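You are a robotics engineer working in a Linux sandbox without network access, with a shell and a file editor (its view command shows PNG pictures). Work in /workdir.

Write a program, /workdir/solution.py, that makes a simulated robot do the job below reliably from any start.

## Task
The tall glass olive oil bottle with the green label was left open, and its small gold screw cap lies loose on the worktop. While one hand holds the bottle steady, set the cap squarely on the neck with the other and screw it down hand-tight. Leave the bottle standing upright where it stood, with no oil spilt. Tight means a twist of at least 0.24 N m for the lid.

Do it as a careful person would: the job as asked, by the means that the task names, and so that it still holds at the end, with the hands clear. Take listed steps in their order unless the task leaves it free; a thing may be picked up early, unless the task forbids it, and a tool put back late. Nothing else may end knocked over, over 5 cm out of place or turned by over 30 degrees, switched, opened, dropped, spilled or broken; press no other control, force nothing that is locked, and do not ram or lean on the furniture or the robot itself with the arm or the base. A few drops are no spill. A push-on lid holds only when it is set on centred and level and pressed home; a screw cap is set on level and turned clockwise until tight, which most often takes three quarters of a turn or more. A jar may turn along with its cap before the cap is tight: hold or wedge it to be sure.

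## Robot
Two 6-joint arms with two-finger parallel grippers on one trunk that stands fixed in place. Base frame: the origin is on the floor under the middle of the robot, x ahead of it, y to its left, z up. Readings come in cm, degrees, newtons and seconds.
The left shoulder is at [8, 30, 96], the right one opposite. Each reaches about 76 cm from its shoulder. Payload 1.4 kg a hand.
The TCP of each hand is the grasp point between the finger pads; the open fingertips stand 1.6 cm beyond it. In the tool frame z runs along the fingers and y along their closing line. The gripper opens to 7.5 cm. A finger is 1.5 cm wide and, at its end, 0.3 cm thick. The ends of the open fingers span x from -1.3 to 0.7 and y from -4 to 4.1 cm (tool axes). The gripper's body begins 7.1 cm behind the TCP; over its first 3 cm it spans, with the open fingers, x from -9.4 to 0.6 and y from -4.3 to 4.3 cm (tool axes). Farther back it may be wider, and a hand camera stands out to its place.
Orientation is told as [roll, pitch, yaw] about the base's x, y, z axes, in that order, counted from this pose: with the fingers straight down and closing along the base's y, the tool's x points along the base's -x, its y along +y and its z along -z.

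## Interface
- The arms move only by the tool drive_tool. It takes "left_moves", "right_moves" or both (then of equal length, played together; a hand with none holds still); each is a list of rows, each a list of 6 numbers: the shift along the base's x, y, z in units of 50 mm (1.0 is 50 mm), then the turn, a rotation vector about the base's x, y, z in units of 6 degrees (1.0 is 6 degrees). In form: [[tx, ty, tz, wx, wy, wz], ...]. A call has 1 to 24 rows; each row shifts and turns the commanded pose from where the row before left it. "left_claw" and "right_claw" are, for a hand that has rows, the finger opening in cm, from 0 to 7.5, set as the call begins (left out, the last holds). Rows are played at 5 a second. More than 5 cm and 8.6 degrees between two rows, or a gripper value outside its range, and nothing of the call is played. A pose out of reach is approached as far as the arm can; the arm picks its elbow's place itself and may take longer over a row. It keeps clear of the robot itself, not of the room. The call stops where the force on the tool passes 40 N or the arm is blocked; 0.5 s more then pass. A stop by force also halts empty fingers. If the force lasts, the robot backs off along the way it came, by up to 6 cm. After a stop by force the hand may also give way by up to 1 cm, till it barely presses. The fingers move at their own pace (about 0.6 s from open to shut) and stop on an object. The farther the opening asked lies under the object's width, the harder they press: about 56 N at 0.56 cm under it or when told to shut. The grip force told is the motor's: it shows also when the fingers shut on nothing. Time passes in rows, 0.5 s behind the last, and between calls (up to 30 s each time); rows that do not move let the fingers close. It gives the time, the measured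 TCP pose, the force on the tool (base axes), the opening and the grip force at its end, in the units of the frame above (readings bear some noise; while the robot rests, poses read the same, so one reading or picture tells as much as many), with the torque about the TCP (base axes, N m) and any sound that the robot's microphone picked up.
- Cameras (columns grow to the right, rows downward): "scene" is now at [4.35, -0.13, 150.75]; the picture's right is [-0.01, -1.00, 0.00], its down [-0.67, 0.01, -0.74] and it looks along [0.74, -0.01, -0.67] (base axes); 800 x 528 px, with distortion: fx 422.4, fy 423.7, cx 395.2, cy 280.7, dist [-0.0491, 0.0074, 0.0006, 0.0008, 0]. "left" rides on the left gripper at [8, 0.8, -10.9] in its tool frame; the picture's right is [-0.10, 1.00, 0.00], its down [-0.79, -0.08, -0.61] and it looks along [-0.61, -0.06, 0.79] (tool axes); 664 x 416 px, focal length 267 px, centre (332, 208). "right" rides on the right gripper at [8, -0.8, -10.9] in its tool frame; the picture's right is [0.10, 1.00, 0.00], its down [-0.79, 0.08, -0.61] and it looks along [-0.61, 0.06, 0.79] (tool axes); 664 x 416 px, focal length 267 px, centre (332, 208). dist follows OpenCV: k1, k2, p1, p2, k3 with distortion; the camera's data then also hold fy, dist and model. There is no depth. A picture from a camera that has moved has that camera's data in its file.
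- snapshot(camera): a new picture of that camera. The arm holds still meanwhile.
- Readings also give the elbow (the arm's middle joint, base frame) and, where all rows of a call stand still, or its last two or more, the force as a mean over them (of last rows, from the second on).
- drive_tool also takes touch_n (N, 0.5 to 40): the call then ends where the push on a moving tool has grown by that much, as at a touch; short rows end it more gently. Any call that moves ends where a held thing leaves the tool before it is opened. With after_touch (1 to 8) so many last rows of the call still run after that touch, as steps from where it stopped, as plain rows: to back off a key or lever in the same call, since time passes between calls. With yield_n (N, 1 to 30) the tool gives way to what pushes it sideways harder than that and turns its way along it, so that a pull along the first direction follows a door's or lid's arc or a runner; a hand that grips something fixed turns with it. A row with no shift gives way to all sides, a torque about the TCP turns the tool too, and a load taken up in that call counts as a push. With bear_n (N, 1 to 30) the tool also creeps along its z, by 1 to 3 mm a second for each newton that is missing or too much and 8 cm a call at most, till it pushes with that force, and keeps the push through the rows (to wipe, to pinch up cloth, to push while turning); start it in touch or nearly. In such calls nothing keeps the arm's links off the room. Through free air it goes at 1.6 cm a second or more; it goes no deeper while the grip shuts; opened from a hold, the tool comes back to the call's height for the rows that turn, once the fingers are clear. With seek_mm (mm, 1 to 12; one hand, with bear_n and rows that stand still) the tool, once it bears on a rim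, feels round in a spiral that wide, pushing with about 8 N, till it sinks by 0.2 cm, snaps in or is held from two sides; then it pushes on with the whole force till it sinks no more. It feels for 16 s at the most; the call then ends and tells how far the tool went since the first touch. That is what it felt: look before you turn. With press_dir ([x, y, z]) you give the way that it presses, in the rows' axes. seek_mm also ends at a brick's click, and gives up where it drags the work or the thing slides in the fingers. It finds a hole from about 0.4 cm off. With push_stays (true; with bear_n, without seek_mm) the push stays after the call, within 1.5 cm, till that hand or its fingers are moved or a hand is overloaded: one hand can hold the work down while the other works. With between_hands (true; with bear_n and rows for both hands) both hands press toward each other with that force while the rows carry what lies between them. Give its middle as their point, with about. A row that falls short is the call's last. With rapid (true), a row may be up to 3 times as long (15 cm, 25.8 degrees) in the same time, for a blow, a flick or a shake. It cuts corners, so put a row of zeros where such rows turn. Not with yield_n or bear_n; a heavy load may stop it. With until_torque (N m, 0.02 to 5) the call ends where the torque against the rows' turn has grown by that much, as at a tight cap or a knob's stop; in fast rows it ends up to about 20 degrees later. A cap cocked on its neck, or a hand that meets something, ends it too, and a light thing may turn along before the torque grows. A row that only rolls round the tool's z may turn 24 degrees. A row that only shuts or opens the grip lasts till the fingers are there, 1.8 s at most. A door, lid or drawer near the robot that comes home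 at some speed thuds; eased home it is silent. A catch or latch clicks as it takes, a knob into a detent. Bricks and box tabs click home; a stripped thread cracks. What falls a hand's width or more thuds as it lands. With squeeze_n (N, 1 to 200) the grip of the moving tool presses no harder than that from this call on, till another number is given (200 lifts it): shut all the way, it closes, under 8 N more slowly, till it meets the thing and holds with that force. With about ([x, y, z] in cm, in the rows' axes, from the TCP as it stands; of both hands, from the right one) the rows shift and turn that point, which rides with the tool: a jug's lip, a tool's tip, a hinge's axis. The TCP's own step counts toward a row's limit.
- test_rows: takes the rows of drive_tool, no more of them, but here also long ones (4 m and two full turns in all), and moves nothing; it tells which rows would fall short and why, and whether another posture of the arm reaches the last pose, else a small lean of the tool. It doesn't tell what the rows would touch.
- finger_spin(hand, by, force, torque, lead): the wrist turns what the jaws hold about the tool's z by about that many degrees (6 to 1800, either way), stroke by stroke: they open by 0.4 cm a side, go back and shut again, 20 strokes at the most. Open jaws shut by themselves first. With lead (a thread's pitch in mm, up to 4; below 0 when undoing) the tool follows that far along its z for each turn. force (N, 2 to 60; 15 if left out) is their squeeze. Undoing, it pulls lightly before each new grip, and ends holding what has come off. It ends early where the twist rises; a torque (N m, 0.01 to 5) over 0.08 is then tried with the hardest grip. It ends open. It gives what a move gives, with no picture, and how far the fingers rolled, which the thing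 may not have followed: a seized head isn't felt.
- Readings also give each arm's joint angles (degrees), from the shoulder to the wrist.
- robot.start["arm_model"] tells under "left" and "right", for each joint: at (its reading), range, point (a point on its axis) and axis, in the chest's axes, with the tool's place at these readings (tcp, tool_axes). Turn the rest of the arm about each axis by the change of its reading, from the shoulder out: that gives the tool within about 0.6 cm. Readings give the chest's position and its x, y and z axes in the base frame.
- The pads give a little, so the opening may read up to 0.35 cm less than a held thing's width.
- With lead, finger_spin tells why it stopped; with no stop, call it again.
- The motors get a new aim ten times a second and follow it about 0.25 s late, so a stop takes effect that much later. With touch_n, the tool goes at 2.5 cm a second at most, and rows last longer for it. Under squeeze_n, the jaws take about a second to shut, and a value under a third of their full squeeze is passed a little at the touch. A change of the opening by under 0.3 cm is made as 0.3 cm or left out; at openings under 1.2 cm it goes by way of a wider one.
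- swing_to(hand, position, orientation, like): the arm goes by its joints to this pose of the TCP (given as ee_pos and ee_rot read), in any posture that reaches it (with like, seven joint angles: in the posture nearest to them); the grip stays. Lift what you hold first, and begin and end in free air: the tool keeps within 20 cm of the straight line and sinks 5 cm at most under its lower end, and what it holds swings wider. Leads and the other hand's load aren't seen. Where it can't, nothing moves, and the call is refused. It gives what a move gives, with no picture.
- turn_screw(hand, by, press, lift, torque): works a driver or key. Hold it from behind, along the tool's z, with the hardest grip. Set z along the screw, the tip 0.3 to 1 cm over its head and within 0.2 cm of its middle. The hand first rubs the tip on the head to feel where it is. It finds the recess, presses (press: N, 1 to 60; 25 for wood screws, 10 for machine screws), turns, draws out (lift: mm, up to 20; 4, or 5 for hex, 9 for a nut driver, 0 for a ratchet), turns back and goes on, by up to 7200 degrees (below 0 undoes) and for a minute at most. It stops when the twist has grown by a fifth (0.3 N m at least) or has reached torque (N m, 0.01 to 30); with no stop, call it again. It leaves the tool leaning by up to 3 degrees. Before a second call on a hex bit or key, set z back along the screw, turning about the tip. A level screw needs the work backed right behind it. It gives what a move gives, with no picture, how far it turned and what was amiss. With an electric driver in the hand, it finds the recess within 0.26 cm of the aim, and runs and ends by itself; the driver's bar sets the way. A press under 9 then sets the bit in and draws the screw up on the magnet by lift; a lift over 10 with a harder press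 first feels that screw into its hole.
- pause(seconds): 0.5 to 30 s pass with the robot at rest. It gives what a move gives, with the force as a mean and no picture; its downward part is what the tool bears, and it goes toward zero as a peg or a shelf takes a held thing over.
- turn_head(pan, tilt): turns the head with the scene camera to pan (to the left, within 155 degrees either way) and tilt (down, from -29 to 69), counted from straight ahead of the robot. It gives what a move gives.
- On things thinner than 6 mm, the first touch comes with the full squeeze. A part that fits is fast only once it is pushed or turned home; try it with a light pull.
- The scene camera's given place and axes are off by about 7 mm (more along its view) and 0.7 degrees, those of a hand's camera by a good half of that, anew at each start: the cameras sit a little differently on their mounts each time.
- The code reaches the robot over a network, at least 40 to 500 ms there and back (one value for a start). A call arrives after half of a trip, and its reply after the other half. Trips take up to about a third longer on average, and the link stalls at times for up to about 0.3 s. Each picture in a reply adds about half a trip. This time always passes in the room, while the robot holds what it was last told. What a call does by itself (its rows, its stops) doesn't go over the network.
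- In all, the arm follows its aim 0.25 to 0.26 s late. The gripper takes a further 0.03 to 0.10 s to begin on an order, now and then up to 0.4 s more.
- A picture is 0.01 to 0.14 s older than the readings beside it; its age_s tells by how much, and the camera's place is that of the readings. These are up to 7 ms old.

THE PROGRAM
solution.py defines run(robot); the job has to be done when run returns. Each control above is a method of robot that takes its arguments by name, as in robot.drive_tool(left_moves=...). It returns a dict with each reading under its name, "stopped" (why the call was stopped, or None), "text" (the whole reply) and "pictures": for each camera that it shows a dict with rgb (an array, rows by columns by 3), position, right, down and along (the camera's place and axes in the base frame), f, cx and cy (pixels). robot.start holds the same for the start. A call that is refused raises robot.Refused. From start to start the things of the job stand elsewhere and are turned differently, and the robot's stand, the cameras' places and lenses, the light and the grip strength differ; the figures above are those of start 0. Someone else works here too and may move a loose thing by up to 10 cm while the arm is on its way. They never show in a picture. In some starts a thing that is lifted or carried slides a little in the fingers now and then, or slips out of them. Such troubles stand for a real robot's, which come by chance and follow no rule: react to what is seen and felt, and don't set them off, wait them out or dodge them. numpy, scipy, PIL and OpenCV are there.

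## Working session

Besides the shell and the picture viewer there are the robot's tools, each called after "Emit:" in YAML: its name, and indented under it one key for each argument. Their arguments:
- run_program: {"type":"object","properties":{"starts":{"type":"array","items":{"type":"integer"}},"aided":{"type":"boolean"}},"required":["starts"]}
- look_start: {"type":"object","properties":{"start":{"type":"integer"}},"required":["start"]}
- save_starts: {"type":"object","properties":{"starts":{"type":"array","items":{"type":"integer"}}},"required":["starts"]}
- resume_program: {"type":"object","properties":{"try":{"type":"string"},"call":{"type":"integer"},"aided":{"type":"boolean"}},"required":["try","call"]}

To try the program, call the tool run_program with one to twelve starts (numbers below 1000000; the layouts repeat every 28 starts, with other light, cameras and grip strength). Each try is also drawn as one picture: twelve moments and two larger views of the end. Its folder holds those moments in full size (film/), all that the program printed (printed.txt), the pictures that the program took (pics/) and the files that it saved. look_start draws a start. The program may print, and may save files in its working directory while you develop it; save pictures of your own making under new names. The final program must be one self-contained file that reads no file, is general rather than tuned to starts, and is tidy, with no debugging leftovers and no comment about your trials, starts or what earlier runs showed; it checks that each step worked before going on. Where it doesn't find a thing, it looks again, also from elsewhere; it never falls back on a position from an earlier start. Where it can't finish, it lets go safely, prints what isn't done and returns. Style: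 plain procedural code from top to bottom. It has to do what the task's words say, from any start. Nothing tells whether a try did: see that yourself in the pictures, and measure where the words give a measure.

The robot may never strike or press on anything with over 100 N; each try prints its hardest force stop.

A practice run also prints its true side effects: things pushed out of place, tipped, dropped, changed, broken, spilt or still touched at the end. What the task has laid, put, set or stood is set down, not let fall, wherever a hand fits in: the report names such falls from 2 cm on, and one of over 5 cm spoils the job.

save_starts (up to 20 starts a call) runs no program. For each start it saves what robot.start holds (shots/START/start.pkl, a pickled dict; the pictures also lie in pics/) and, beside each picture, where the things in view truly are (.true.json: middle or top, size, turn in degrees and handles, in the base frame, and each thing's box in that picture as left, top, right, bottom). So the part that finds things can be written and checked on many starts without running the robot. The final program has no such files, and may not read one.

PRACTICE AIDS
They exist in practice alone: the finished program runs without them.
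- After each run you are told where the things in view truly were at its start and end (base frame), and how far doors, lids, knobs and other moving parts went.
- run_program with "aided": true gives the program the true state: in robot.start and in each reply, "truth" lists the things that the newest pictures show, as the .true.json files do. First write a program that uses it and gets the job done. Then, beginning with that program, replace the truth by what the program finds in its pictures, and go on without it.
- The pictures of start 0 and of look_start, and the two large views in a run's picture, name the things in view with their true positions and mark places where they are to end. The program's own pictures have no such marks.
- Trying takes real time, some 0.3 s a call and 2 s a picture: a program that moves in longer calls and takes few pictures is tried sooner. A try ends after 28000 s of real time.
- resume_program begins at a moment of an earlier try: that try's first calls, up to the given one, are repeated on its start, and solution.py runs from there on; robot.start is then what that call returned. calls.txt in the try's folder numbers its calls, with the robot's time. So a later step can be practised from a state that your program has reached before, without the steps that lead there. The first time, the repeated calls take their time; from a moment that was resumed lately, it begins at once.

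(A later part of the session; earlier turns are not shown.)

Emit:
run_program:
  starts: [100,101,102,103,104,105,106,107,108,109,110,111]
  aided: true

```text
start 100: the program ran to its end; ended at 281 s after 109 calls; force stops 0; side effects: none; picture: runs/016_start100/film.png
truly, at the start (base frame, cm): olive oil bottle middle [67.0, 0.0, 105.4], turned -90.0 degrees; oven temperature dial middle [60.2, 53.0, 81.8], turned to 0.0 degrees (shut 0.0, open 260.0); lid middle [70.0, -14.0, 92.0], turned -90.0 degrees
truly, at the end (base frame, cm): olive oil bottle middle [67.2, -0.1, 105.4], turned -90.0 degrees; oven temperature dial middle [60.2, 53.0, 81.8], turned to 0.0 degrees (shut 0.0, open 260.0); lid middle [67.2, -0.1, 119.1], turned -11.0 degrees
truly, parts that move: oven temperature dial turns from 0 (shut) to 260 (open) degrees: 0 at the start, 0 to 0 on the way, 0 at the end; top tool unit drawer slides from 0 (shut) to 475 (open) mm: 0 at the start, 0 to 0 on the way, 0 at the end; kitchen scale tare button slides from 0 (shut) to 2 (open) mm: -0 at the start, -0 to -0 on the way, -0 at the end; second tool unit drawer slides from 0 (shut) to 475 (open) mm: 0 at the start, 0 to 0 on the way, 0 at the end; spray button slides from 0 (shut) to 3 (open) mm: -0 at the start, -0 to -0 on the way, -0 at the end
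Done: the cap was turned by 270 degrees, up to a twist of 0.53 N m.

start 101: the program ran to its end; ended at 344 s after 129 calls; force stops 0; side effects: none; picture: runs/016_start101/film.png
truly, at the start (base frame, cm): olive oil bottle middle [62.0, 0.0, 105.4], turned -90.0 degrees; oven temperature dial middle [55.2, 53.0, 81.8], turned to 0.0 degrees (shut 0.0, open 260.0); lid middle [65.0, -14.0, 92.0], turned -90.0 degrees; crockery cupboard door middle [59.4, -37.2, 51.4], turned to 0.0 degrees (shut 0.0, open 108.0); top tool unit drawer middle [79.2, 14.9, 78.6], slid to 0.0 (shut 0.0, open 47.5)
truly, at the end (base frame, cm): olive oil bottle middle [61.9, -0.1, 105.4], turned -88.0 degrees; oven temperature dial middle [55.2, 53.0, 81.8], turned to 0.0 degrees (shut 0.0, open 260.0); lid middle [61.9, -0.1, 119.2], turned 22.0 degrees
truly, parts that move: oven temperature dial turns from 0 (shut) to 260 (open) degrees: 0 at the start, 0 to 0 on the way, 0 at the end; crockery cupboard door turns from 0 (shut) to 108 (open) degrees: 0 at the start, 0 to 0 on the way, 0 at the end; top tool unit drawer slides from 0 (shut) to 475 (open) mm: 0 at the start, 0 to 0 on the way, 0 at the end; kitchen scale tare button slides from 0 (shut) to 2 (open) mm: -0 at the start, -0 to -0 on the way, -0 at the end; second tool unit drawer slides from 0 (shut) to 475 (open) mm: 0 at the start, 0 to 0 on the way, 0 at the end; spray button slides from 0 (shut) to 3 (open) mm: -0 at the start, -0 to -0 on the way, -0 at the end
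Not done: the cap is not seen to sit right down on the neck

start 102: the program ran to its end; ended at 28 s after 11 calls; force stops 0; side effects: none; picture: runs/016_start102/film.png
truly, at the start (base frame, cm): olive oil bottle middle [67.0, 0.0, 105.4], turned -90.0 degrees; oven temperature dial middle [60.2, 53.0, 81.8], turned to 0.0 degrees (shut 0.0, open 260.0); lid middle [70.0, -14.0, 92.0], turned -90.0 degrees
truly, at the end (base frame, cm): olive oil bottle middle [67.0, 0.0, 105.4], turned -90.0 degrees; lid middle [70.0, -14.0, 92.0], turned -90.0 degrees; oven temperature dial middle [60.2, 53.0, 81.8], turned to 0.0 degrees (shut 0.0, open 260.0)
truly, parts that move: oven temperature dial turns from 0 (shut) to 260 (open) degrees: 0 at the start, 0 to 0 on the way, 0 at the end; top tool unit drawer slides from 0 (shut) to 475 (open) mm: 0 at the start, 0 to 0 on the way, 0 at the end
Not done: the bottle's neck is out of reach

start 103: the program ran to its end; ended at 439 s after 162 calls; force stops 0; side effects: none; picture: runs/016_start103/film.png
truly, at the start (base frame, cm): olive oil bottle middle [62.0, 0.0, 105.4], turned -90.0 degrees; oven temperature dial middle [55.2, 53.0, 81.8], turned to 0.0 degrees (shut 0.0, open 260.0); lid middle [65.0, -14.0, 92.0], turned -90.0 degrees; crockery cupboard door middle [59.4, -37.2, 51.4], turned to 0.0 degrees (shut 0.0, open 108.0); top tool unit drawer middle [79.2, 14.9, 78.6], slid to 0.0 (shut 0.0, open 47.5)
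truly, at the end (base frame, cm): olive oil bottle middle [61.9, 0.2, 105.4], turned -89.0 degrees; lid middle [61.9, 0.2, 119.1], turned 23.0 degrees
truly, parts that move: oven temperature dial turns from 0 (shut) to 260 (open) degrees: 0 at the start, 0 to 0 on the way, 0 at the end; crockery cupboard door turns from 0 (shut) to 108 (open) degrees: 0 at the start, 0 to 0 on the way, 0 at the end; top tool unit drawer slides from 0 (shut) to 475 (open) mm: 0 at the start, 0 to 0 on the way, 0 at the end; kitchen scale tare button slides from 0 (shut) to 2 (open) mm: -0 at the start, -0 to -0 on the way, -0 at the end; second tool unit drawer slides from 0 (shut) to 475 (open) mm: 0 at the start, 0 to 0 on the way, 0 at the end; spray button slides from 0 (shut) to 3 (open) mm: -0 at the start, -0 to -0 on the way, -0 at the end
Done: the cap was turned by 269 degrees, up to a twist of 0.38 N m.

start 104: the program ran to its end; ended at 291 s after 105 calls; force stops 0; side effects: none; picture: runs/016_start104/film.png
truly, at the start (base frame, cm): olive oil bottle middle [67.0, 5.0, 105.4], turned -90.0 degrees; oven temperature dial middle [60.2, 58.0, 81.8], turned to 0.0 degrees (shut 0.0, open 260.0); lid middle [70.0, -9.0, 92.0], turned -90.0 degrees; crockery cupboard door middle [64.4, -32.2, 51.4], turned to 0.0 degrees (shut 0.0, open 108.0)
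truly, at the end (base frame, cm): olive oil bottle middle [67.1, 5.0, 105.4], turned -90.0 degrees; lid middle [67.1, 5.0, 119.1], turned 13.0 degrees
truly, parts that move: oven temperature dial turns from 0 (shut) to 260 (open) degrees: 0 at the start, 0 to 0 on the way, 0 at the end; crockery cupboard door turns from 0 (shut) to 108 (open) degrees: 0 at the start, 0 to 0 on the way, 0 at the end; top tool unit drawer slides from 0 (shut) to 475 (open) mm: 0 at the start, 0 to 0 on the way, 0 at the end; kitchen scale tare button slides from 0 (shut) to 2 (open) mm: -0 at the start, -0 to -0 on the way, -0 at the end; second tool unit drawer slides from 0 (shut) to 475 (open) mm: 0 at the start, 0 to 0 on the way, 0 at the end; spray button slides from 0 (shut) to 3 (open) mm: -0 at the start, -0 to -0 on the way, -0 at the end
Done: the cap was turned by 298 degrees, up to a twist of 0.42 N m.

start 105: the program ran to its end; ended at 296 s after 110 calls; force stops 0; side effects: none; picture: runs/016_start105/film.png
truly, at the start (base frame, cm): olive oil bottle middle [62.0, 15.0, 105.4], turned -90.0 degrees; lid middle [65.0, 1.0, 92.0], turned -90.0 degrees; top tool unit drawer middle [79.2, 29.9, 78.6], slid to 0.0 (shut 0.0, open 47.5); crockery cupboard door middle [59.4, -22.2, 51.4], turned to 0.0 degrees (shut 0.0, open 108.0)
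truly, at the end (base frame, cm): olive oil bottle middle [62.0, 15.3, 105.4], turned -91.0 degrees; lid middle [62.0, 15.3, 119.1], turned 23.0 degrees
truly, parts that move: top tool unit drawer slides from 0 (shut) to 475 (open) mm: 0 at the start, 0 to 0 on the way, 0 at the end; crockery cupboard door turns from 0 (shut) to 108 (open) degrees: 0 at the start, 0 to 0 on the way, 0 at the end; kitchen scale tare button slides from 0 (shut) to 2 (open) mm: -0 at the start, -0 to -0 on the way, -0 at the end; second tool unit drawer slides from 0 (shut) to 475 (open) mm: 0 at the start, 0 to 0 on the way, 0 at the end; spray button slides from 0 (shut) to 3 (open) mm: -0 at the start, -0 to -0 on the way, -0 at the end
Done: the cap was turned by 269 degrees, up to a twist of 0.41 N m.

start 106: the program ran to its end; ended at 476 s after 174 calls; force stops 0; side effects: none; picture: runs/016_start106/film.png
truly, at the start (base frame, cm): olive oil bottle middle [62.0, 0.0, 105.4], turned -90.0 degrees; oven temperature dial middle [55.2, 53.0, 81.8], turned to 0.0 degrees (shut 0.0, open 260.0); lid middle [65.0, -14.0, 92.0], turned -90.0 degrees; crockery cupboard door middle [59.4, -37.2, 51.4], turned to 0.0 degrees (shut 0.0, open 108.0); top tool unit drawer middle [79.2, 14.9, 78.6], slid to 0.0 (shut 0.0, open 47.5)
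truly, at the end (base frame, cm): olive oil bottle middle [62.2, 0.1, 105.4], turned -90.0 degrees; oven temperature dial middle [55.2, 53.0, 81.8], turned to 0.0 degrees (shut 0.0, open 260.0); lid middle [62.2, 0.1, 119.1], turned 18.0 degrees
truly, parts that move: oven temperature dial turns from 0 (shut) to 260 (open) degrees: 0 at the start, 0 to 0 on the way, 0 at the end; crockery cupboard door turns from 0 (shut) to 108 (open) degrees: 0 at the start, 0 to 0 on the way, 0 at the end; top tool unit drawer slides from 0 (shut) to 475 (open) mm: 0 at the start, 0 to 0 on the way, 0 at the end; second tool unit drawer slides from 0 (shut) to 475 (open) mm: 0 at the start, 0 to 0 on the way, 0 at the end; spray button slides from 0 (shut) to 3 (open) mm: -0 at the start, -0 to -0 on the way, -0 at the end
Done: the cap was turned by 269 degrees, up to a twist of 0.47 N m.

start 107: the program ran to its end; ended at 282 s after 108 calls; force stops 0; side effects: none; picture: runs/016_start107/film.png
truly, at the start (base frame, cm): olive oil bottle middle [62.0, 5.0, 105.4], turned -90.0 degrees; oven temperature dial middle [55.2, 58.0, 81.8], turned to 0.0 degrees (shut 0.0, open 260.0); lid middle [65.0, -9.0, 92.0], turned -90.0 degrees; crockery cupboard door middle [59.4, -32.2, 51.4], turned to 0.0 degrees (shut 0.0, open 108.0); top tool unit drawer middle [79.2, 19.9, 78.6], slid to 0.0 (shut 0.0, open 47.5)
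truly, at the end (base frame, cm): olive oil bottle middle [62.1, 5.0, 105.4], turned -90.0 degrees; lid middle [62.1, 5.0, 119.2], turned 13.0 degrees
truly, parts that move: oven temperature dial turns from 0 (shut) to 260 (open) degrees: 0 at the start, 0 to 0 on the way, 0 at the end; crockery cupboard door turns from 0 (shut) to 108 (open) degrees: 0 at the start, 0 to 0 on the way, 0 at the end; top tool unit drawer slides from 0 (shut) to 475 (open) mm: 0 at the start, 0 to 0 on the way, 0 at the end; second tool unit drawer slides from 0 (shut) to 475 (open) mm: 0 at the start, 0 to 0 on the way, 0 at the end; spray button slides from 0 (shut) to 3 (open) mm: -0 at the start, -0 to -0 on the way, -0 at the end
Done: the cap was turned by 293 degrees, up to a twist of 0.41 N m.

start 108: the program ran to its end; ended at 242 s after 89 calls; force stops 0; side effects: none; picture: runs/016_start108/film.png
truly, at the start (base frame, cm): olive oil bottle middle [57.0, 0.0, 105.4], turned -90.0 degrees; oven temperature dial middle [50.2, 53.0, 81.8], turned to 0.0 degrees (shut 0.0, open 260.0); lid middle [60.0, -14.0, 92.0], turned -90.0 degrees; top tool unit drawer middle [74.2, 14.9, 78.6], slid to 0.0 (shut 0.0, open 47.5); crockery cupboard door middle [54.4, -37.2, 51.4], turned to 0.0 degrees (shut 0.0, open 108.0)
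truly, at the end (base frame, cm): olive oil bottle middle [57.1, 0.0, 105.4], turned -89.0 degrees; oven temperature dial middle [50.2, 53.0, 81.8], turned to 0.0 degrees (shut 0.0, open 260.0); lid middle [57.1, 0.0, 119.2], turned 31.0 degrees
truly, parts that move: oven temperature dial turns from 0 (shut) to 260 (open) degrees: 0 at the start, 0 to 0 on the way, 0 at the end; top tool unit drawer slides from 0 (shut) to 475 (open) mm: 0 at the start, 0 to 0 on the way, 0 at the end; crockery cupboard door turns from 0 (shut) to 108 (open) degrees: 0 at the start, 0 to 0 on the way, 0 at the end; kitchen scale tare button slides from 0 (shut) to 2 (open) mm: -0 at the start, -0 to -0 on the way, -0 at the end; second tool unit drawer slides from 0 (shut) to 475 (open) mm: 0 at the start, 0 to 0 on the way, 0 at the end; spray button slides from 0 (shut) to 3 (open) mm: -0 at the start, -0 to -0 on the way, -0 at the end
Done: the cap was turned by 269 degrees, up to a twist of 0.42 N m.

start 109: the program ran to its end; ended at 245 s after 96 calls; force stops 0; side effects: none; picture: runs/016_start109/film.png
truly, at the start (base frame, cm): olive oil bottle middle [62.0, 15.0, 105.4], turned -90.0 degrees; lid middle [65.0, 1.0, 92.0], turned -90.0 degrees; top tool unit drawer middle [79.2, 29.9, 78.6], slid to 0.0 (shut 0.0, open 47.5); oven temperature dial middle [55.2, 68.0, 81.8], turned to 0.0 degrees (shut 0.0, open 260.0); crockery cupboard door middle [59.4, -22.2, 51.4], turned to 0.0 degrees (shut 0.0, open 108.0)
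truly, at the end (base frame, cm): olive oil bottle middle [62.1, 15.0, 105.4], turned -90.0 degrees; lid middle [62.1, 15.0, 119.1], turned 19.0 degrees
truly, parts that move: top tool unit drawer slides from 0 (shut) to 475 (open) mm: 0 at the start, 0 to 0 on the way, 0 at the end; oven temperature dial turns from 0 (shut) to 260 (open) degrees: 0 at the start, 0 to 0 on the way, 0 at the end; crockery cupboard door turns from 0 (shut) to 108 (open) degrees: 0 at the start, 0 to 0 on the way, 0 at the end; kitchen scale tare button slides from 0 (shut) to 2 (open) mm: -0 at the start, -0 to -0 on the way, -0 at the end; second tool unit drawer slides from 0 (shut) to 475 (open) mm: 0 at the start, 0 to 0 on the way, 0 at the end; spray button slides from 0 (shut) to 3 (open) mm: -0 at the start, -0 to -0 on the way, -0 at the end
Done: the cap was turned by 278 degrees, up to a twist of 0.50 N m.

start 110: the program ran to its end; ended at 274 s after 99 calls; force stops 0; side effects: none; picture: runs/016_start110/film.png
truly, at the start (base frame, cm): olive oil bottle middle [62.0, 10.0, 105.4], turned -90.0 degrees; lid middle [65.0, -4.0, 92.0], turned -90.0 degrees; oven temperature dial middle [55.2, 63.0, 81.8], turned to 0.0 degrees (shut 0.0, open 260.0); top tool unit drawer middle [79.2, 24.9, 78.6], slid to 0.0 (shut 0.0, open 47.5); crockery cupboard door middle [59.4, -27.2, 51.4], turned to 0.0 degrees (shut 0.0, open 108.0)
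truly, at the end (base frame, cm): olive oil bottle middle [62.1, 10.0, 105.4], turned -90.0 degrees; lid middle [62.1, 10.0, 119.2], turned 29.0 degrees
truly, parts that move: oven temperature dial turns from 0 (shut) to 260 (open) degrees: 0 at the start, 0 to 0 on the way, 0 at the end; top tool unit drawer slides from 0 (shut) to 475 (open) mm: 0 at the start, 0 to 0 on the way, 0 at the end; crockery cupboard door turns from 0 (shut) to 108 (open) degrees: 0 at the start, 0 to 0 on the way, 0 at the end; kitchen scale tare button slides from 0 (shut) to 2 (open) mm: -0 at the start, -0 to -0 on the way, -0 at the end; second tool unit drawer slides from 0 (shut) to 475 (open) mm: 0 at the start, 0 to 0 on the way, 0 at the end; spray button slides from 0 (shut) to 3 (open) mm: -0 at the start, -0 to -0 on the way, -0 at the end
Done: the cap was turned by 269 degrees, up to a twist of 0.48 N m.

start 111: the program ran to its end; ended at 248 s after 98 calls; force stops 0; side effects: none; picture: runs/016_start111/film.png
truly, at the start (base frame, cm): olive oil bottle middle [57.0, 10.0, 105.4], turned -90.0 degrees; lid middle [60.0, -4.0, 92.0], turned -90.0 degrees; top tool unit drawer middle [74.2, 24.9, 78.6], slid to 0.0 (shut 0.0, open 47.5); crockery cupboard door middle [54.4, -27.2, 51.4], turned to 0.0 degrees (shut 0.0, open 108.0); second tool unit drawer middle [74.2, 24.9, 64.1], slid to 0.0 (shut 0.0, open 47.5)
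truly, at the end (base frame, cm): olive oil bottle middle [57.0, 10.1, 105.4], turned -90.0 degrees; lid middle [57.0, 10.1, 119.2], turned 27.0 degrees; oven temperature dial middle [50.2, 63.0, 81.8], turned to 0.0 degrees (shut 0.0, open 260.0)
truly, parts that move: top tool unit drawer slides from 0 (shut) to 475 (open) mm: 0 at the start, 0 to 0 on the way, 0 at the end; crockery cupboard door turns from 0 (shut) to 108 (open) degrees: 0 at the start, 0 to 0 on the way, 0 at the end; second tool unit drawer slides from 0 (shut) to 475 (open) mm: 0 at the start, 0 to 0 on the way, 0 at the end; oven temperature dial turns from 0 (shut) to 260 (open) degrees: 0 at the start, 0 to 0 on the way, 0 at the end; kitchen scale tare button slides from 0 (shut) to 2 (open) mm: -0 at the start, -0 to -0 on the way, -0 at the end; spray button slides from 0 (shut) to 3 (open) mm: -0 at the start, -0 to -0 on the way, -0 at the end
Done: the cap was turned by 278 degrees, up to a twist of 0.38 N m.
```

```bash
cd /workdir; ls; ls runs | tail -20; cat dev/lg.sh; wc dev/src/*
```

```text
__pycache__
dev
pics
runs
shots
solution.py
start0
013_start16
013_start17
013_start2
014_start0
014_start16
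014_start17
014_start2
015_start2
016_start100
016_start101
016_start102
016_start103
016_start104
016_start105
016_start106
016_start107
016_start108
016_start109
016_start110
016_start111
#!/bin/bash
# lg.sh run [sed range]
sed -n "${2:-1,\$}p" /workdir/runs/$1/log.txt | sed -E "s/(left|right) joints allow a turn about the tool's z of: \[[^]]*\]//; s/np.float64//g; s/ +/ /g; s/\[ /[/g; s/lag \[[^]]*\] //" | cut -c1-${3:-200}
  278  1410 11243 dev/src/a_model.py
  400  2485 19646 dev/src/b_vision.py
  154   982  7330 dev/src/c_motion.py
  420  2245 17902 dev/src/d_job.py
 1252  7122 56121 total
```

```bash
cd /workdir; cat dev/src/a_model.py dev/src/c_motion.py
```

```text
"""Set the loose screw cap on the olive oil bottle and screw it hand-tight.

The neck is too high for a hand from above, so the cap is taken from the side
with a level hand and turned in strokes about its own axis while the other hand
holds the bottle. The arms' readings are a few degrees off, so a Kalman filter
learns the arms' errors and the places of the things from every picture.

Lengths are in cm, angles in degrees, forces in N and torques in N m.
"""
import itertools

import cv2
import numpy as np
from scipy.spatial.transform import Rotation

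UP = np.array([0.0, 0.0, 1.0])
OTHER = {"left": "right", "right": "left"}

# The things. Heights count from the worktop.
WORKTOP_HEIGHT, NEAREST_EDGE = 91.0, 42.0
BOTTLE_HALF_WIDTH, BOTTLE_HEIGHT, NECK_RADIUS = 3.1, 28.8, 1.31
LABEL_HALF_WIDTH, LABEL_HALF_HEIGHT, LABEL_MIDDLE = 2.545, 6.775, 10.0
CAP_RADIUS, CAP_HEIGHT = 1.525, 2.0
SEAT = -0.3     # from the mouth to the middle of a cap that sits on the thread

# The arms.
JOINTS = [0, 1, 3, 4, 5, 6]
LEAST_ELBOW = 27.0
BACKLASH = np.array([0.14, 0.0, 0.0, 0.0, 0.05, 0.0])
FRICTION = np.array([0.2, 0.7, 0.6, 0.5, 0.3, 0.25]) + BACKLASH
LINK_WEIGHTS = np.array([12.8, 9.8, 5.9, 8.8])
OPEN = 7.5
FINGER = np.array([[-3.62, 3.84, -2.11], [-1.68, 3.7, 0.03], [-0.43, 3.7, 1.43], [0.61, 3.69, 1.43],
                   [0.7, 3.94, 1.43], [0.7, 4.42, -1.25], [0.7, 5.51, -3.88]])

# The work.
SPOT_DEPTH, HOLD_HEIGHT, HOVER = 4.5, 3.0, 2.1
CARRY_SQUEEZE, TURN_SQUEEZE, HOLD_SQUEEZE = 25, 30, 45
SNUG_TWIST, TIGHT_TWIST = 0.22, 0.36

# What the filter estimates, each with its first guess and spread.
ARM_UNKNOWNS = {
    "offset": ([0.0] * 6, [0.4, 0.8, 0.8, 3.5, 1.5, 3.0]),
    "sag": ([0.03, 0.06, 0.3], [0.04, 0.08, 0.3]),
    "play": ([0.0] * 6, [0.08, 0.1, 0.15, 0.3, 0.25, 0.25]),
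    "base shift": ([0.0] * 3, [0.2] * 3),
    "camera turn": ([0.0] * 3, [0.3] * 3),
    "camera shift": ([0.0] * 3, [0.4, 0.25, 0.45]),
}
UNKNOWNS = {f"{side} {name}": guess for side in OTHER for name, guess in ARM_UNKNOWNS.items()}
UNKNOWNS.update({
    "room yaw": ([0.0], [3.0]),
    "worktop": ([WORKTOP_HEIGHT], [0.5]),
    "bottle": ([0.0] * 3, [100.0, 100.0, 45.0]),
    "lean": ([0.0] * 3, [0.05] * 3),
    "cap": ([0.0] * 2, [100.0] * 2),
    "held cap": ([0.0] * 3, [0.3, 0.1, 0.3]),
})
ENDS = np.cumsum([len(guess) for guess, _ in UNKNOWNS.values()])
PART = {name: slice(end - len(UNKNOWNS[name][0]), end) for name, end in zip(UNKNOWNS, ENDS)}


class Trouble(Exception):
    """The job cannot go on."""


# ---------------------------------------------------------------- geometry

def turn(vector):
    return cv2.Rodrigues(np.radians(np.asarray(vector, float)))[0]


def turn_vector(matrix):
    return Rotation.from_matrix(matrix).as_rotvec(degrees=True)


def unit(vectors):
    return vectors / np.linalg.norm(vectors, axis=-1, keepdims=True)


def heading(yaw):
    return turn(UP * yaw)[:, 0]


def yaw_of(vector):
    return np.degrees(np.arctan2(vector[1], vector[0]))


def hand_axes(yaw, tilt):
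    """Tool axes with the fingers pointing along yaw, tilt below level, closing level."""
    return turn(UP * yaw) @ turn([0, tilt - 90, 0]) @ np.diag([-1.0, 1.0, -1.0])


def slopes(function, values, step=1e-3):
    """Value and Jacobian of a function."""
    value = function(values)
    changed = [function(values + step * row) for row in np.eye(len(values))]
    return value, (np.array(changed) - value).T / step


# ---------------------------------------------------------------- arm model

def chain(arm, joints):
    """Tool position and axes, and each joint's point and axis, of the flawless arm."""
    axes, origin = arm["chest axes"], arm["chest"]
    points, hinges = np.empty((6, 3)), np.empty((6, 3))
    for i, (point, hinge) in enumerate(zip(arm["points"], arm["hinges"])):
        points[i], hinges[i] = origin + axes @ point, axes @ hinge
        axes = axes @ turn(hinge * (joints[i] - arm["at"][i]))
        origin = points[i] - axes @ point
    return origin + axes @ arm["tcp"], axes @ arm["tool axes"], points, hinges


def jacobian(arm, joints):
    """Tool motion (cm, degrees) for each degree of each joint."""
    position, _, points, hinges = chain(arm, joints)
    return np.vstack([np.radians(np.cross(hinges, position - points)).T, hinges.T])


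def gravity_torques(arm, joints):
    _, axes, points, hinges = chain(arm, joints)
    middles = np.array([(points[1] + points[2]) / 2, (points[2] + points[3]) / 2,
                        points[4], points[5] + 2 * axes[:, 2]])
    moments = [LINK_WEIGHTS[i:] @ (middles[i:] - points[i + 1]) / 100 for i in range(3)]
    return np.sum(np.cross(moments, -UP) * hinges[1:4], axis=1)


def tool_pose(job, side, joints=None, state=None):
    """Where the tool truly is at these joint readings."""
    arm = job[side]
    joints = arm["joints"] if joints is None else joints
    state = job["state"] if state is None else state
    offset, sag = state[PART[side + " offset"]], state[PART[side + " sag"]]
    bent = joints + offset + state[PART[side + " play"]]
    bent[1:4] += sag * gravity_torques(arm, joints)
    position, axes = chain(arm, bent)[:2]
    # At the arm's rest the position reads true in spite of the joints' errors.
    at_rest = arm["rest slope"] @ offset + arm["rest slope"][:, 1:4] @ (sag * arm["rest torques"])
    return position - at_rest + state[PART[side + " base shift"]], axes


def solve(job, side, pose, joints=None, free=np.ones(6), turn_weight=0.3):
    """Joint readings that bring the tool nearest to a true pose, and how far it stays off."""
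    arm = job[side]
    joints = arm["joints"] if joints is None else joints
    weights = np.array([1, 1, 1] + [turn_weight] * 3)
    for _ in range(40):
        position, axes = tool_pose(job, side, joints)
        error = weights * np.r_[pose[0] - position, turn_vector(pose[1] @ axes.T)]
        slope = weights[:, None] * jacobian(arm, joints) * free
        for _ in range(2):
            step = np.linalg.solve(slope.T @ slope + 1e-5 * np.eye(6), slope.T @ error)
            slope = slope * np.where(step > 0, joints < arm["limits"][1], joints > arm["limits"][0])
        moved = np.clip(joints + step / max(1, np.abs(step).max() / 20), *arm["limits"])
        if np.abs(moved - joints).max() < 0.003:
            break
        joints = moved
    return joints, np.linalg.norm(error)


def note_joints(job, side, joints, position, axes):
    """Take in rounded joint readings, refined by the tool pose that was read with them."""
    arm = job[side]
    model_position, model_axes = chain(arm, joints)[:2]
    weights = np.array([3.0, 3.0, 3.0, 1.0, 1.0, 1.0])
    slope = weights[:, None] * jacobian(arm, joints)
    error = weights * np.r_[position - model_position, turn_vector(axes @ model_axes.T)]
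    joints = joints + np.linalg.solve(slope.T @ slope + 0.3 * np.eye(6), slope.T @ error)
    fade(job, side + " play", np.exp(-np.linalg.norm(joints - arm["motors"]) / 80))
    arm["motors"], arm["joints"] = joints, np.clip(arm["joints"], joints - BACKLASH, joints + BACKLASH)


def read_pose(reply, side):
    axes = Rotation.from_euler("xyz", reply[side + "_ee_rot"], degrees=True).as_matrix()
    return np.array(reply[side + "_ee_pos"], float), axes @ np.diag([-1.0, 1.0, -1.0])


def note_reply(job, reply):
    job["reply"] = reply
    for side in OTHER:
        joints = np.array(reply[side + "_joint angles"], float)[JOINTS]
        note_joints(job, side, joints, *read_pose(reply, side))


def picture_axes(picture):
    axes = np.array([picture["right"], picture["down"], picture["along"]], float).T
    return Rotation.from_matrix(axes).as_matrix()


def new_job(robot):
    start = robot.start
    job = {"robot": robot, "reply": start, "edge": NEAREST_EDGE, "calibrated": [], "carrier": None,
           "state": np.concatenate([guess for guess, _ in UNKNOWNS.values()]),
           "covariance": np.diag(np.concatenate([spread for _, spread in UNKNOWNS.values()]) ** 2)}
    for side in OTHER:
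        model = start["arm_model"][side]
        at = np.array(model["at"], float)[JOINTS]
        limits = np.array(model["range"], float)[JOINTS].T + [[2.0], [-2.0]]
        limits[0, 2] = LEAST_ELBOW
        arm = {"at": at, "limits": limits, "motors": at, "joints": at, "aim": at,
               "points": np.array(model["point"], float)[JOINTS],
               "hinges": unit(np.array(model["axis"], float)[JOINTS]),
               "tcp": np.array(model["tcp"], float),
               "tool axes": Rotation.from_matrix(np.array(model["tool_axes"]).T).as_matrix(),
               "chest": np.array(start["chest position"], float),
               "chest axes": np.array(start["chest axes"], float).T}
        arm["rest slope"], arm["rest torques"] = jacobian(arm, at)[:3], gravity_torques(arm, at)
        position, axes = chain(arm, at)[:2]
        picture = start["pictures"][side]
        arm["camera place"] = axes.T @ (picture["position"] - position)
        arm["camera axes"] = axes.T @ picture_axes(picture)
        job[side] = arm
    return job


# ---------------------------------------------------------------- Kalman filter

def known(job, name):
    return job["state"][PART[name]].copy()


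def fade(job, name, keep):
    """Let a part of the state drift back toward its first guess."""
    part = PART[name]
    job["state"][part] *= keep
    job["covariance"][part, :] *= keep
    job["covariance"][:, part] *= keep
    job["covariance"][part, part] += np.diag(np.square(UNKNOWNS[name][1])) * (1 - keep ** 2)


def forget(job, name, guess):
    """Start a part of the state afresh."""
    fade(job, name, 0.0)
    job["state"][PART[name]] = guess


def loosen(job, name, spread, guess=None):
    """Allow for a part of the state having changed."""
    part = PART[name]
    job["covariance"][part, part] += np.diag(np.square(spread))
    if guess is not None:
        job["state"][part] = guess


def observe(job, misfit, noise, most_surprise=5.0):
    """Update the state so that misfit(state) nears zero, unless that is too unlikely."""
    prior, covariance = job["state"], job["covariance"]
    state = prior
    for _ in range(2):
        value, slope = slopes(misfit, state)
        gain = np.linalg.solve(slope @ covariance @ slope.T + noise, slope @ covariance).T
        state = prior - gain @ (value + slope @ (prior - state))
    if (state - prior) @ np.linalg.solve(covariance, state - prior) > most_surprise ** 2:
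        return False
    rest = np.eye(len(state)) - gain @ slope
    job["state"], job["covariance"] = state, rest @ covariance @ rest.T + gain @ noise @ gain.T
    return True


def label_place(state):
    """The bottle's axis at the height of the label's middle, and the bottle's yaw."""
    x, y, yaw = state[PART["bottle"]]
    return np.array([x, y, state[PART["worktop"]][0] + LABEL_MIDDLE, yaw])


def mouth_place(state):
    x, y, _ = state[PART["bottle"]]
    return np.array([x, y, state[PART["worktop"]][0] + BOTTLE_HEIGHT]) + state[PART["lean"]]


def cap_place(state):
    return np.r_[state[PART["cap"]], state[PART["worktop"]] + CAP_HEIGHT / 2]


def held_cap_place(job, side, state):
    position, axes = tool_pose(job, side, state=state)
    return position + axes @ state[PART["held cap"]]


# ---------------------------------------------------------------- room to move

def hand_balls(pose, opening):
    """Balls that cover a hand: their middles and radii. The first two are the fingertips."""
    half = opening / 2
    balls = np.array([[-0.3, -half, 0.6, 1.0], [-0.3, half, 0.6, 1.0],
                      [-1.5, -half - 0.3, -3.5, 1.8], [-1.5, half + 0.3, -3.5, 1.8],
                      [-4.4, -1.5, -10.0, 5.0], [-4.4, 1.5, -10.0, 5.0], [-6.0, 0.0, -17.0, 5.5],
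                      [4.5, 0.0, -11.5, 1.3], [8.5, 0.0, -11.5, 1.9]])
    return pose[0] + balls[:, :3] @ pose[1].T, balls[:, 3]


def bottle_room(job, pose, opening=OPEN):
    middles, radii = hand_balls(pose, opening)
    height = middles[:, 2] - known(job, "worktop")
    aside = np.linalg.norm(middles[:, :2] - known(job, "bottle")[:2], axis=1)
    body = np.hypot(np.maximum(aside - 4.2, 0), np.maximum(height - 22, 0))
    neck = np.hypot(np.maximum(aside - 1.5, 0), np.maximum(height - BOTTLE_HEIGHT, 0))
    return (np.minimum(body, neck) - radii).min()


def worktop_room(job, pose, first_ball=0):
    middles, radii = hand_balls(pose, OPEN)
    before = job["edge"] - middles @ heading(known(job, "room yaw")[0])
    above = middles[:, 2] - known(job, "worktop")
    outside = np.where((before > 0) & (above > 0), np.hypot(before, above), np.maximum(before, above))
    return (outside - radii)[first_ball:].min()


def hands_room(pose, other_pose):
    (middles, radii), (others, other_radii) = hand_balls(pose, OPEN), hand_balls(other_pose, OPEN)
    return (np.linalg.norm(middles[:, None] - others, axis=2) - radii[:, None] - other_radii).min()


def room(job, side, pose):
    return min(bottle_room(job, pose), worktop_room(job, pose), hands_room(pose, tool_pose(job, OTHER[side])))


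def outward(job, side, point):
    """The yaw from the shoulder to a point."""
    return yaw_of(point - chain(job[side], job[side]["joints"])[2][0])


def reaches(job, side, *poses):
    return all(solve(job, side, pose)[1] < 0.05 for pose in poses)


# ---------------------------------------------------------------- moving

def eased(count):
    """Shares of a way that start and end gently, so that the soft arm does not swing."""
    return (1 - np.cos(np.pi * np.arange(1, count + 1) / count)) / 2


def line(start, end, step):
    """Poses on the straight way from one pose to another, about step cm or twice as many degrees apart."""
    shift, swing = end[0] - start[0], turn_vector(end[1] @ start[1].T)
    count = int(max(np.linalg.norm(shift), np.linalg.norm(swing) / 2) / step) + 5
    return [(start[0] + shift * share, turn(swing * share) @ start[1]) for share in eased(count)]


def drive(job, side, aims, **options):
    """Send an arm's motors through these aims. Returns why it was stopped, or None."""
    arm, rows = job[side], []
    position, axes = chain(arm, arm["aim"])[:2]
    for aim in aims:
        next_position, next_axes = chain(arm, aim)[:2]
        row = np.r_[(next_position - position) / 5, turn_vector(next_axes @ axes.T) / 6]
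        parts = int(max(np.linalg.norm(row[:3]) / 0.9, np.linalg.norm(row[3:]) / 1.35)) + 1
        rows += [(row / parts).tolist()] * parts
        position, axes = next_position, next_axes
    for first in range(0, len(rows), 24):
        reply = job["robot"].drive_tool(**{side + "_moves": rows[first:first + 24]}, **options)
        note_reply(job, reply)
        stopped = reply["stopped"] or next((key for key in reply if "as far as" in key), None)
        if stopped:
            arm["aim"] = arm["motors"]
            return stopped
    arm["aim"] = aims[-1]
    return None


def go(job, side, pose, step=2.5, touching=False):
    """Lead the tool straight to a true pose, with each motor aimed ahead by its friction."""
    arm = job[side]
    goal, aims = arm["joints"], []
    lead = np.clip(arm["aim"] - arm["joints"], -FRICTION, FRICTION)
    for waypoint in line(tool_pose(job, side), pose, step):
        last, goal = goal, solve(job, side, waypoint, goal)[0]
        lead = np.clip(lead + 5 * (goal - last), -FRICTION, FRICTION)
        aims.append(goal + lead)
    stopped = drive(job, side, aims + aims[-1:] * (3 if touching else 1))
    if stopped and not touching and "left the tool" not in stopped:
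        raise Trouble(f"the {side} arm was stopped on its way: {stopped}")
    # In free air, a lag far beyond the friction means that the robot has cut the way short.
    if not touching and np.any(np.abs(arm["aim"] - arm["joints"]) > 3 * FRICTION + 0.3):
        arm["aim"] = arm["joints"] + lead


def pose_error(pose, goal):
    return np.linalg.norm(goal[0] - pose[0]), np.linalg.norm(turn_vector(goal[1] @ pose[1].T))


def settle(job, side, pose, tolerance=0.15):
    """Nudge the motors till the tool rests at the pose. Returns how far it stays off."""
    arm = job[side]
    for attempt in range(7):
        miss, askew = pose_error(tool_pose(job, side), pose)
        if attempt == 6 or miss < tolerance and askew < 1.5:
            return miss
        # Shoulder and elbow stick and jump, so they are left alone where the other joints will do.
        for free in ([1, 0, 0, 1, 1, 1], [1, 0, 1, 1, 1, 1], [1, 1, 1, 1, 1, 1]):
            goal = solve(job, side, pose, free=np.array(free), turn_weight=0.05)[0]
            miss, askew = pose_error(tool_pose(job, side, goal), pose)
            if miss < 0.7 * tolerance and askew < 1.2:
                break
        error = goal - arm["joints"]
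        way, lag = np.sign(error), arm["aim"] - arm["joints"]
        aim = arm["joints"] + error + way * np.clip(way * lag, 0.8 * FRICTION, 2.5 * FRICTION)
        aim = np.where(np.abs(error) > 0.1 * FRICTION, aim, arm["aim"])
        drive(job, side, [arm["aim"] + (aim - arm["aim"]) * share for share in [*eased(8), 1]])


def travel(job, side, pose):
    """Go to a pose in free air: straight if there is room, else drawn back and raised on the way."""
    start = tool_pose(job, side)
    needed = min(3.0, room(job, side, start) - 0.1, room(job, side, pose) - 0.1)
    back_start, back_end = (heading(outward(job, side, end[0])) for end in (start, pose))
    routes = [[pose]]
    for back, rise in ((0, 5), (6, 5), (12, 5), (18, 8)):
        leave = start[0] - back * back_start + rise * UP, start[1]
        arrive = pose[0] - back * back_end + rise * UP, pose[1]
        routes += [[leave, pose], [arrive, pose], [leave, arrive, pose]]
    best, best_room = None, -np.inf
    for route in routes:
        poses = [step for a, b in zip([start] + route, route) for step in line(a, b, 2.0)]
        least = min(room(job, side, step) for step in poses)
        if least > best_room and reaches(job, side, *route[:-1]):
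            best, best_room = route, least
            if least >= needed:
                break
    if best_room < min(needed, 1.0) - 0.5:
        raise Trouble(f"the {side} hand has no free way")
    for waypoint in best:
        go(job, side, waypoint)


def grip(job, side, opening, squeeze=None):
    """Set the fingers, let them get there and return the opening that they reached."""
    options = {side + "_claw": opening} if squeeze is None else {side + "_claw": opening, "squeeze_n": squeeze}
    drive(job, side, [job[side]["aim"]] * (6 if squeeze else 3), **options)
    return job["reply"][side + "_grip_width"]
```

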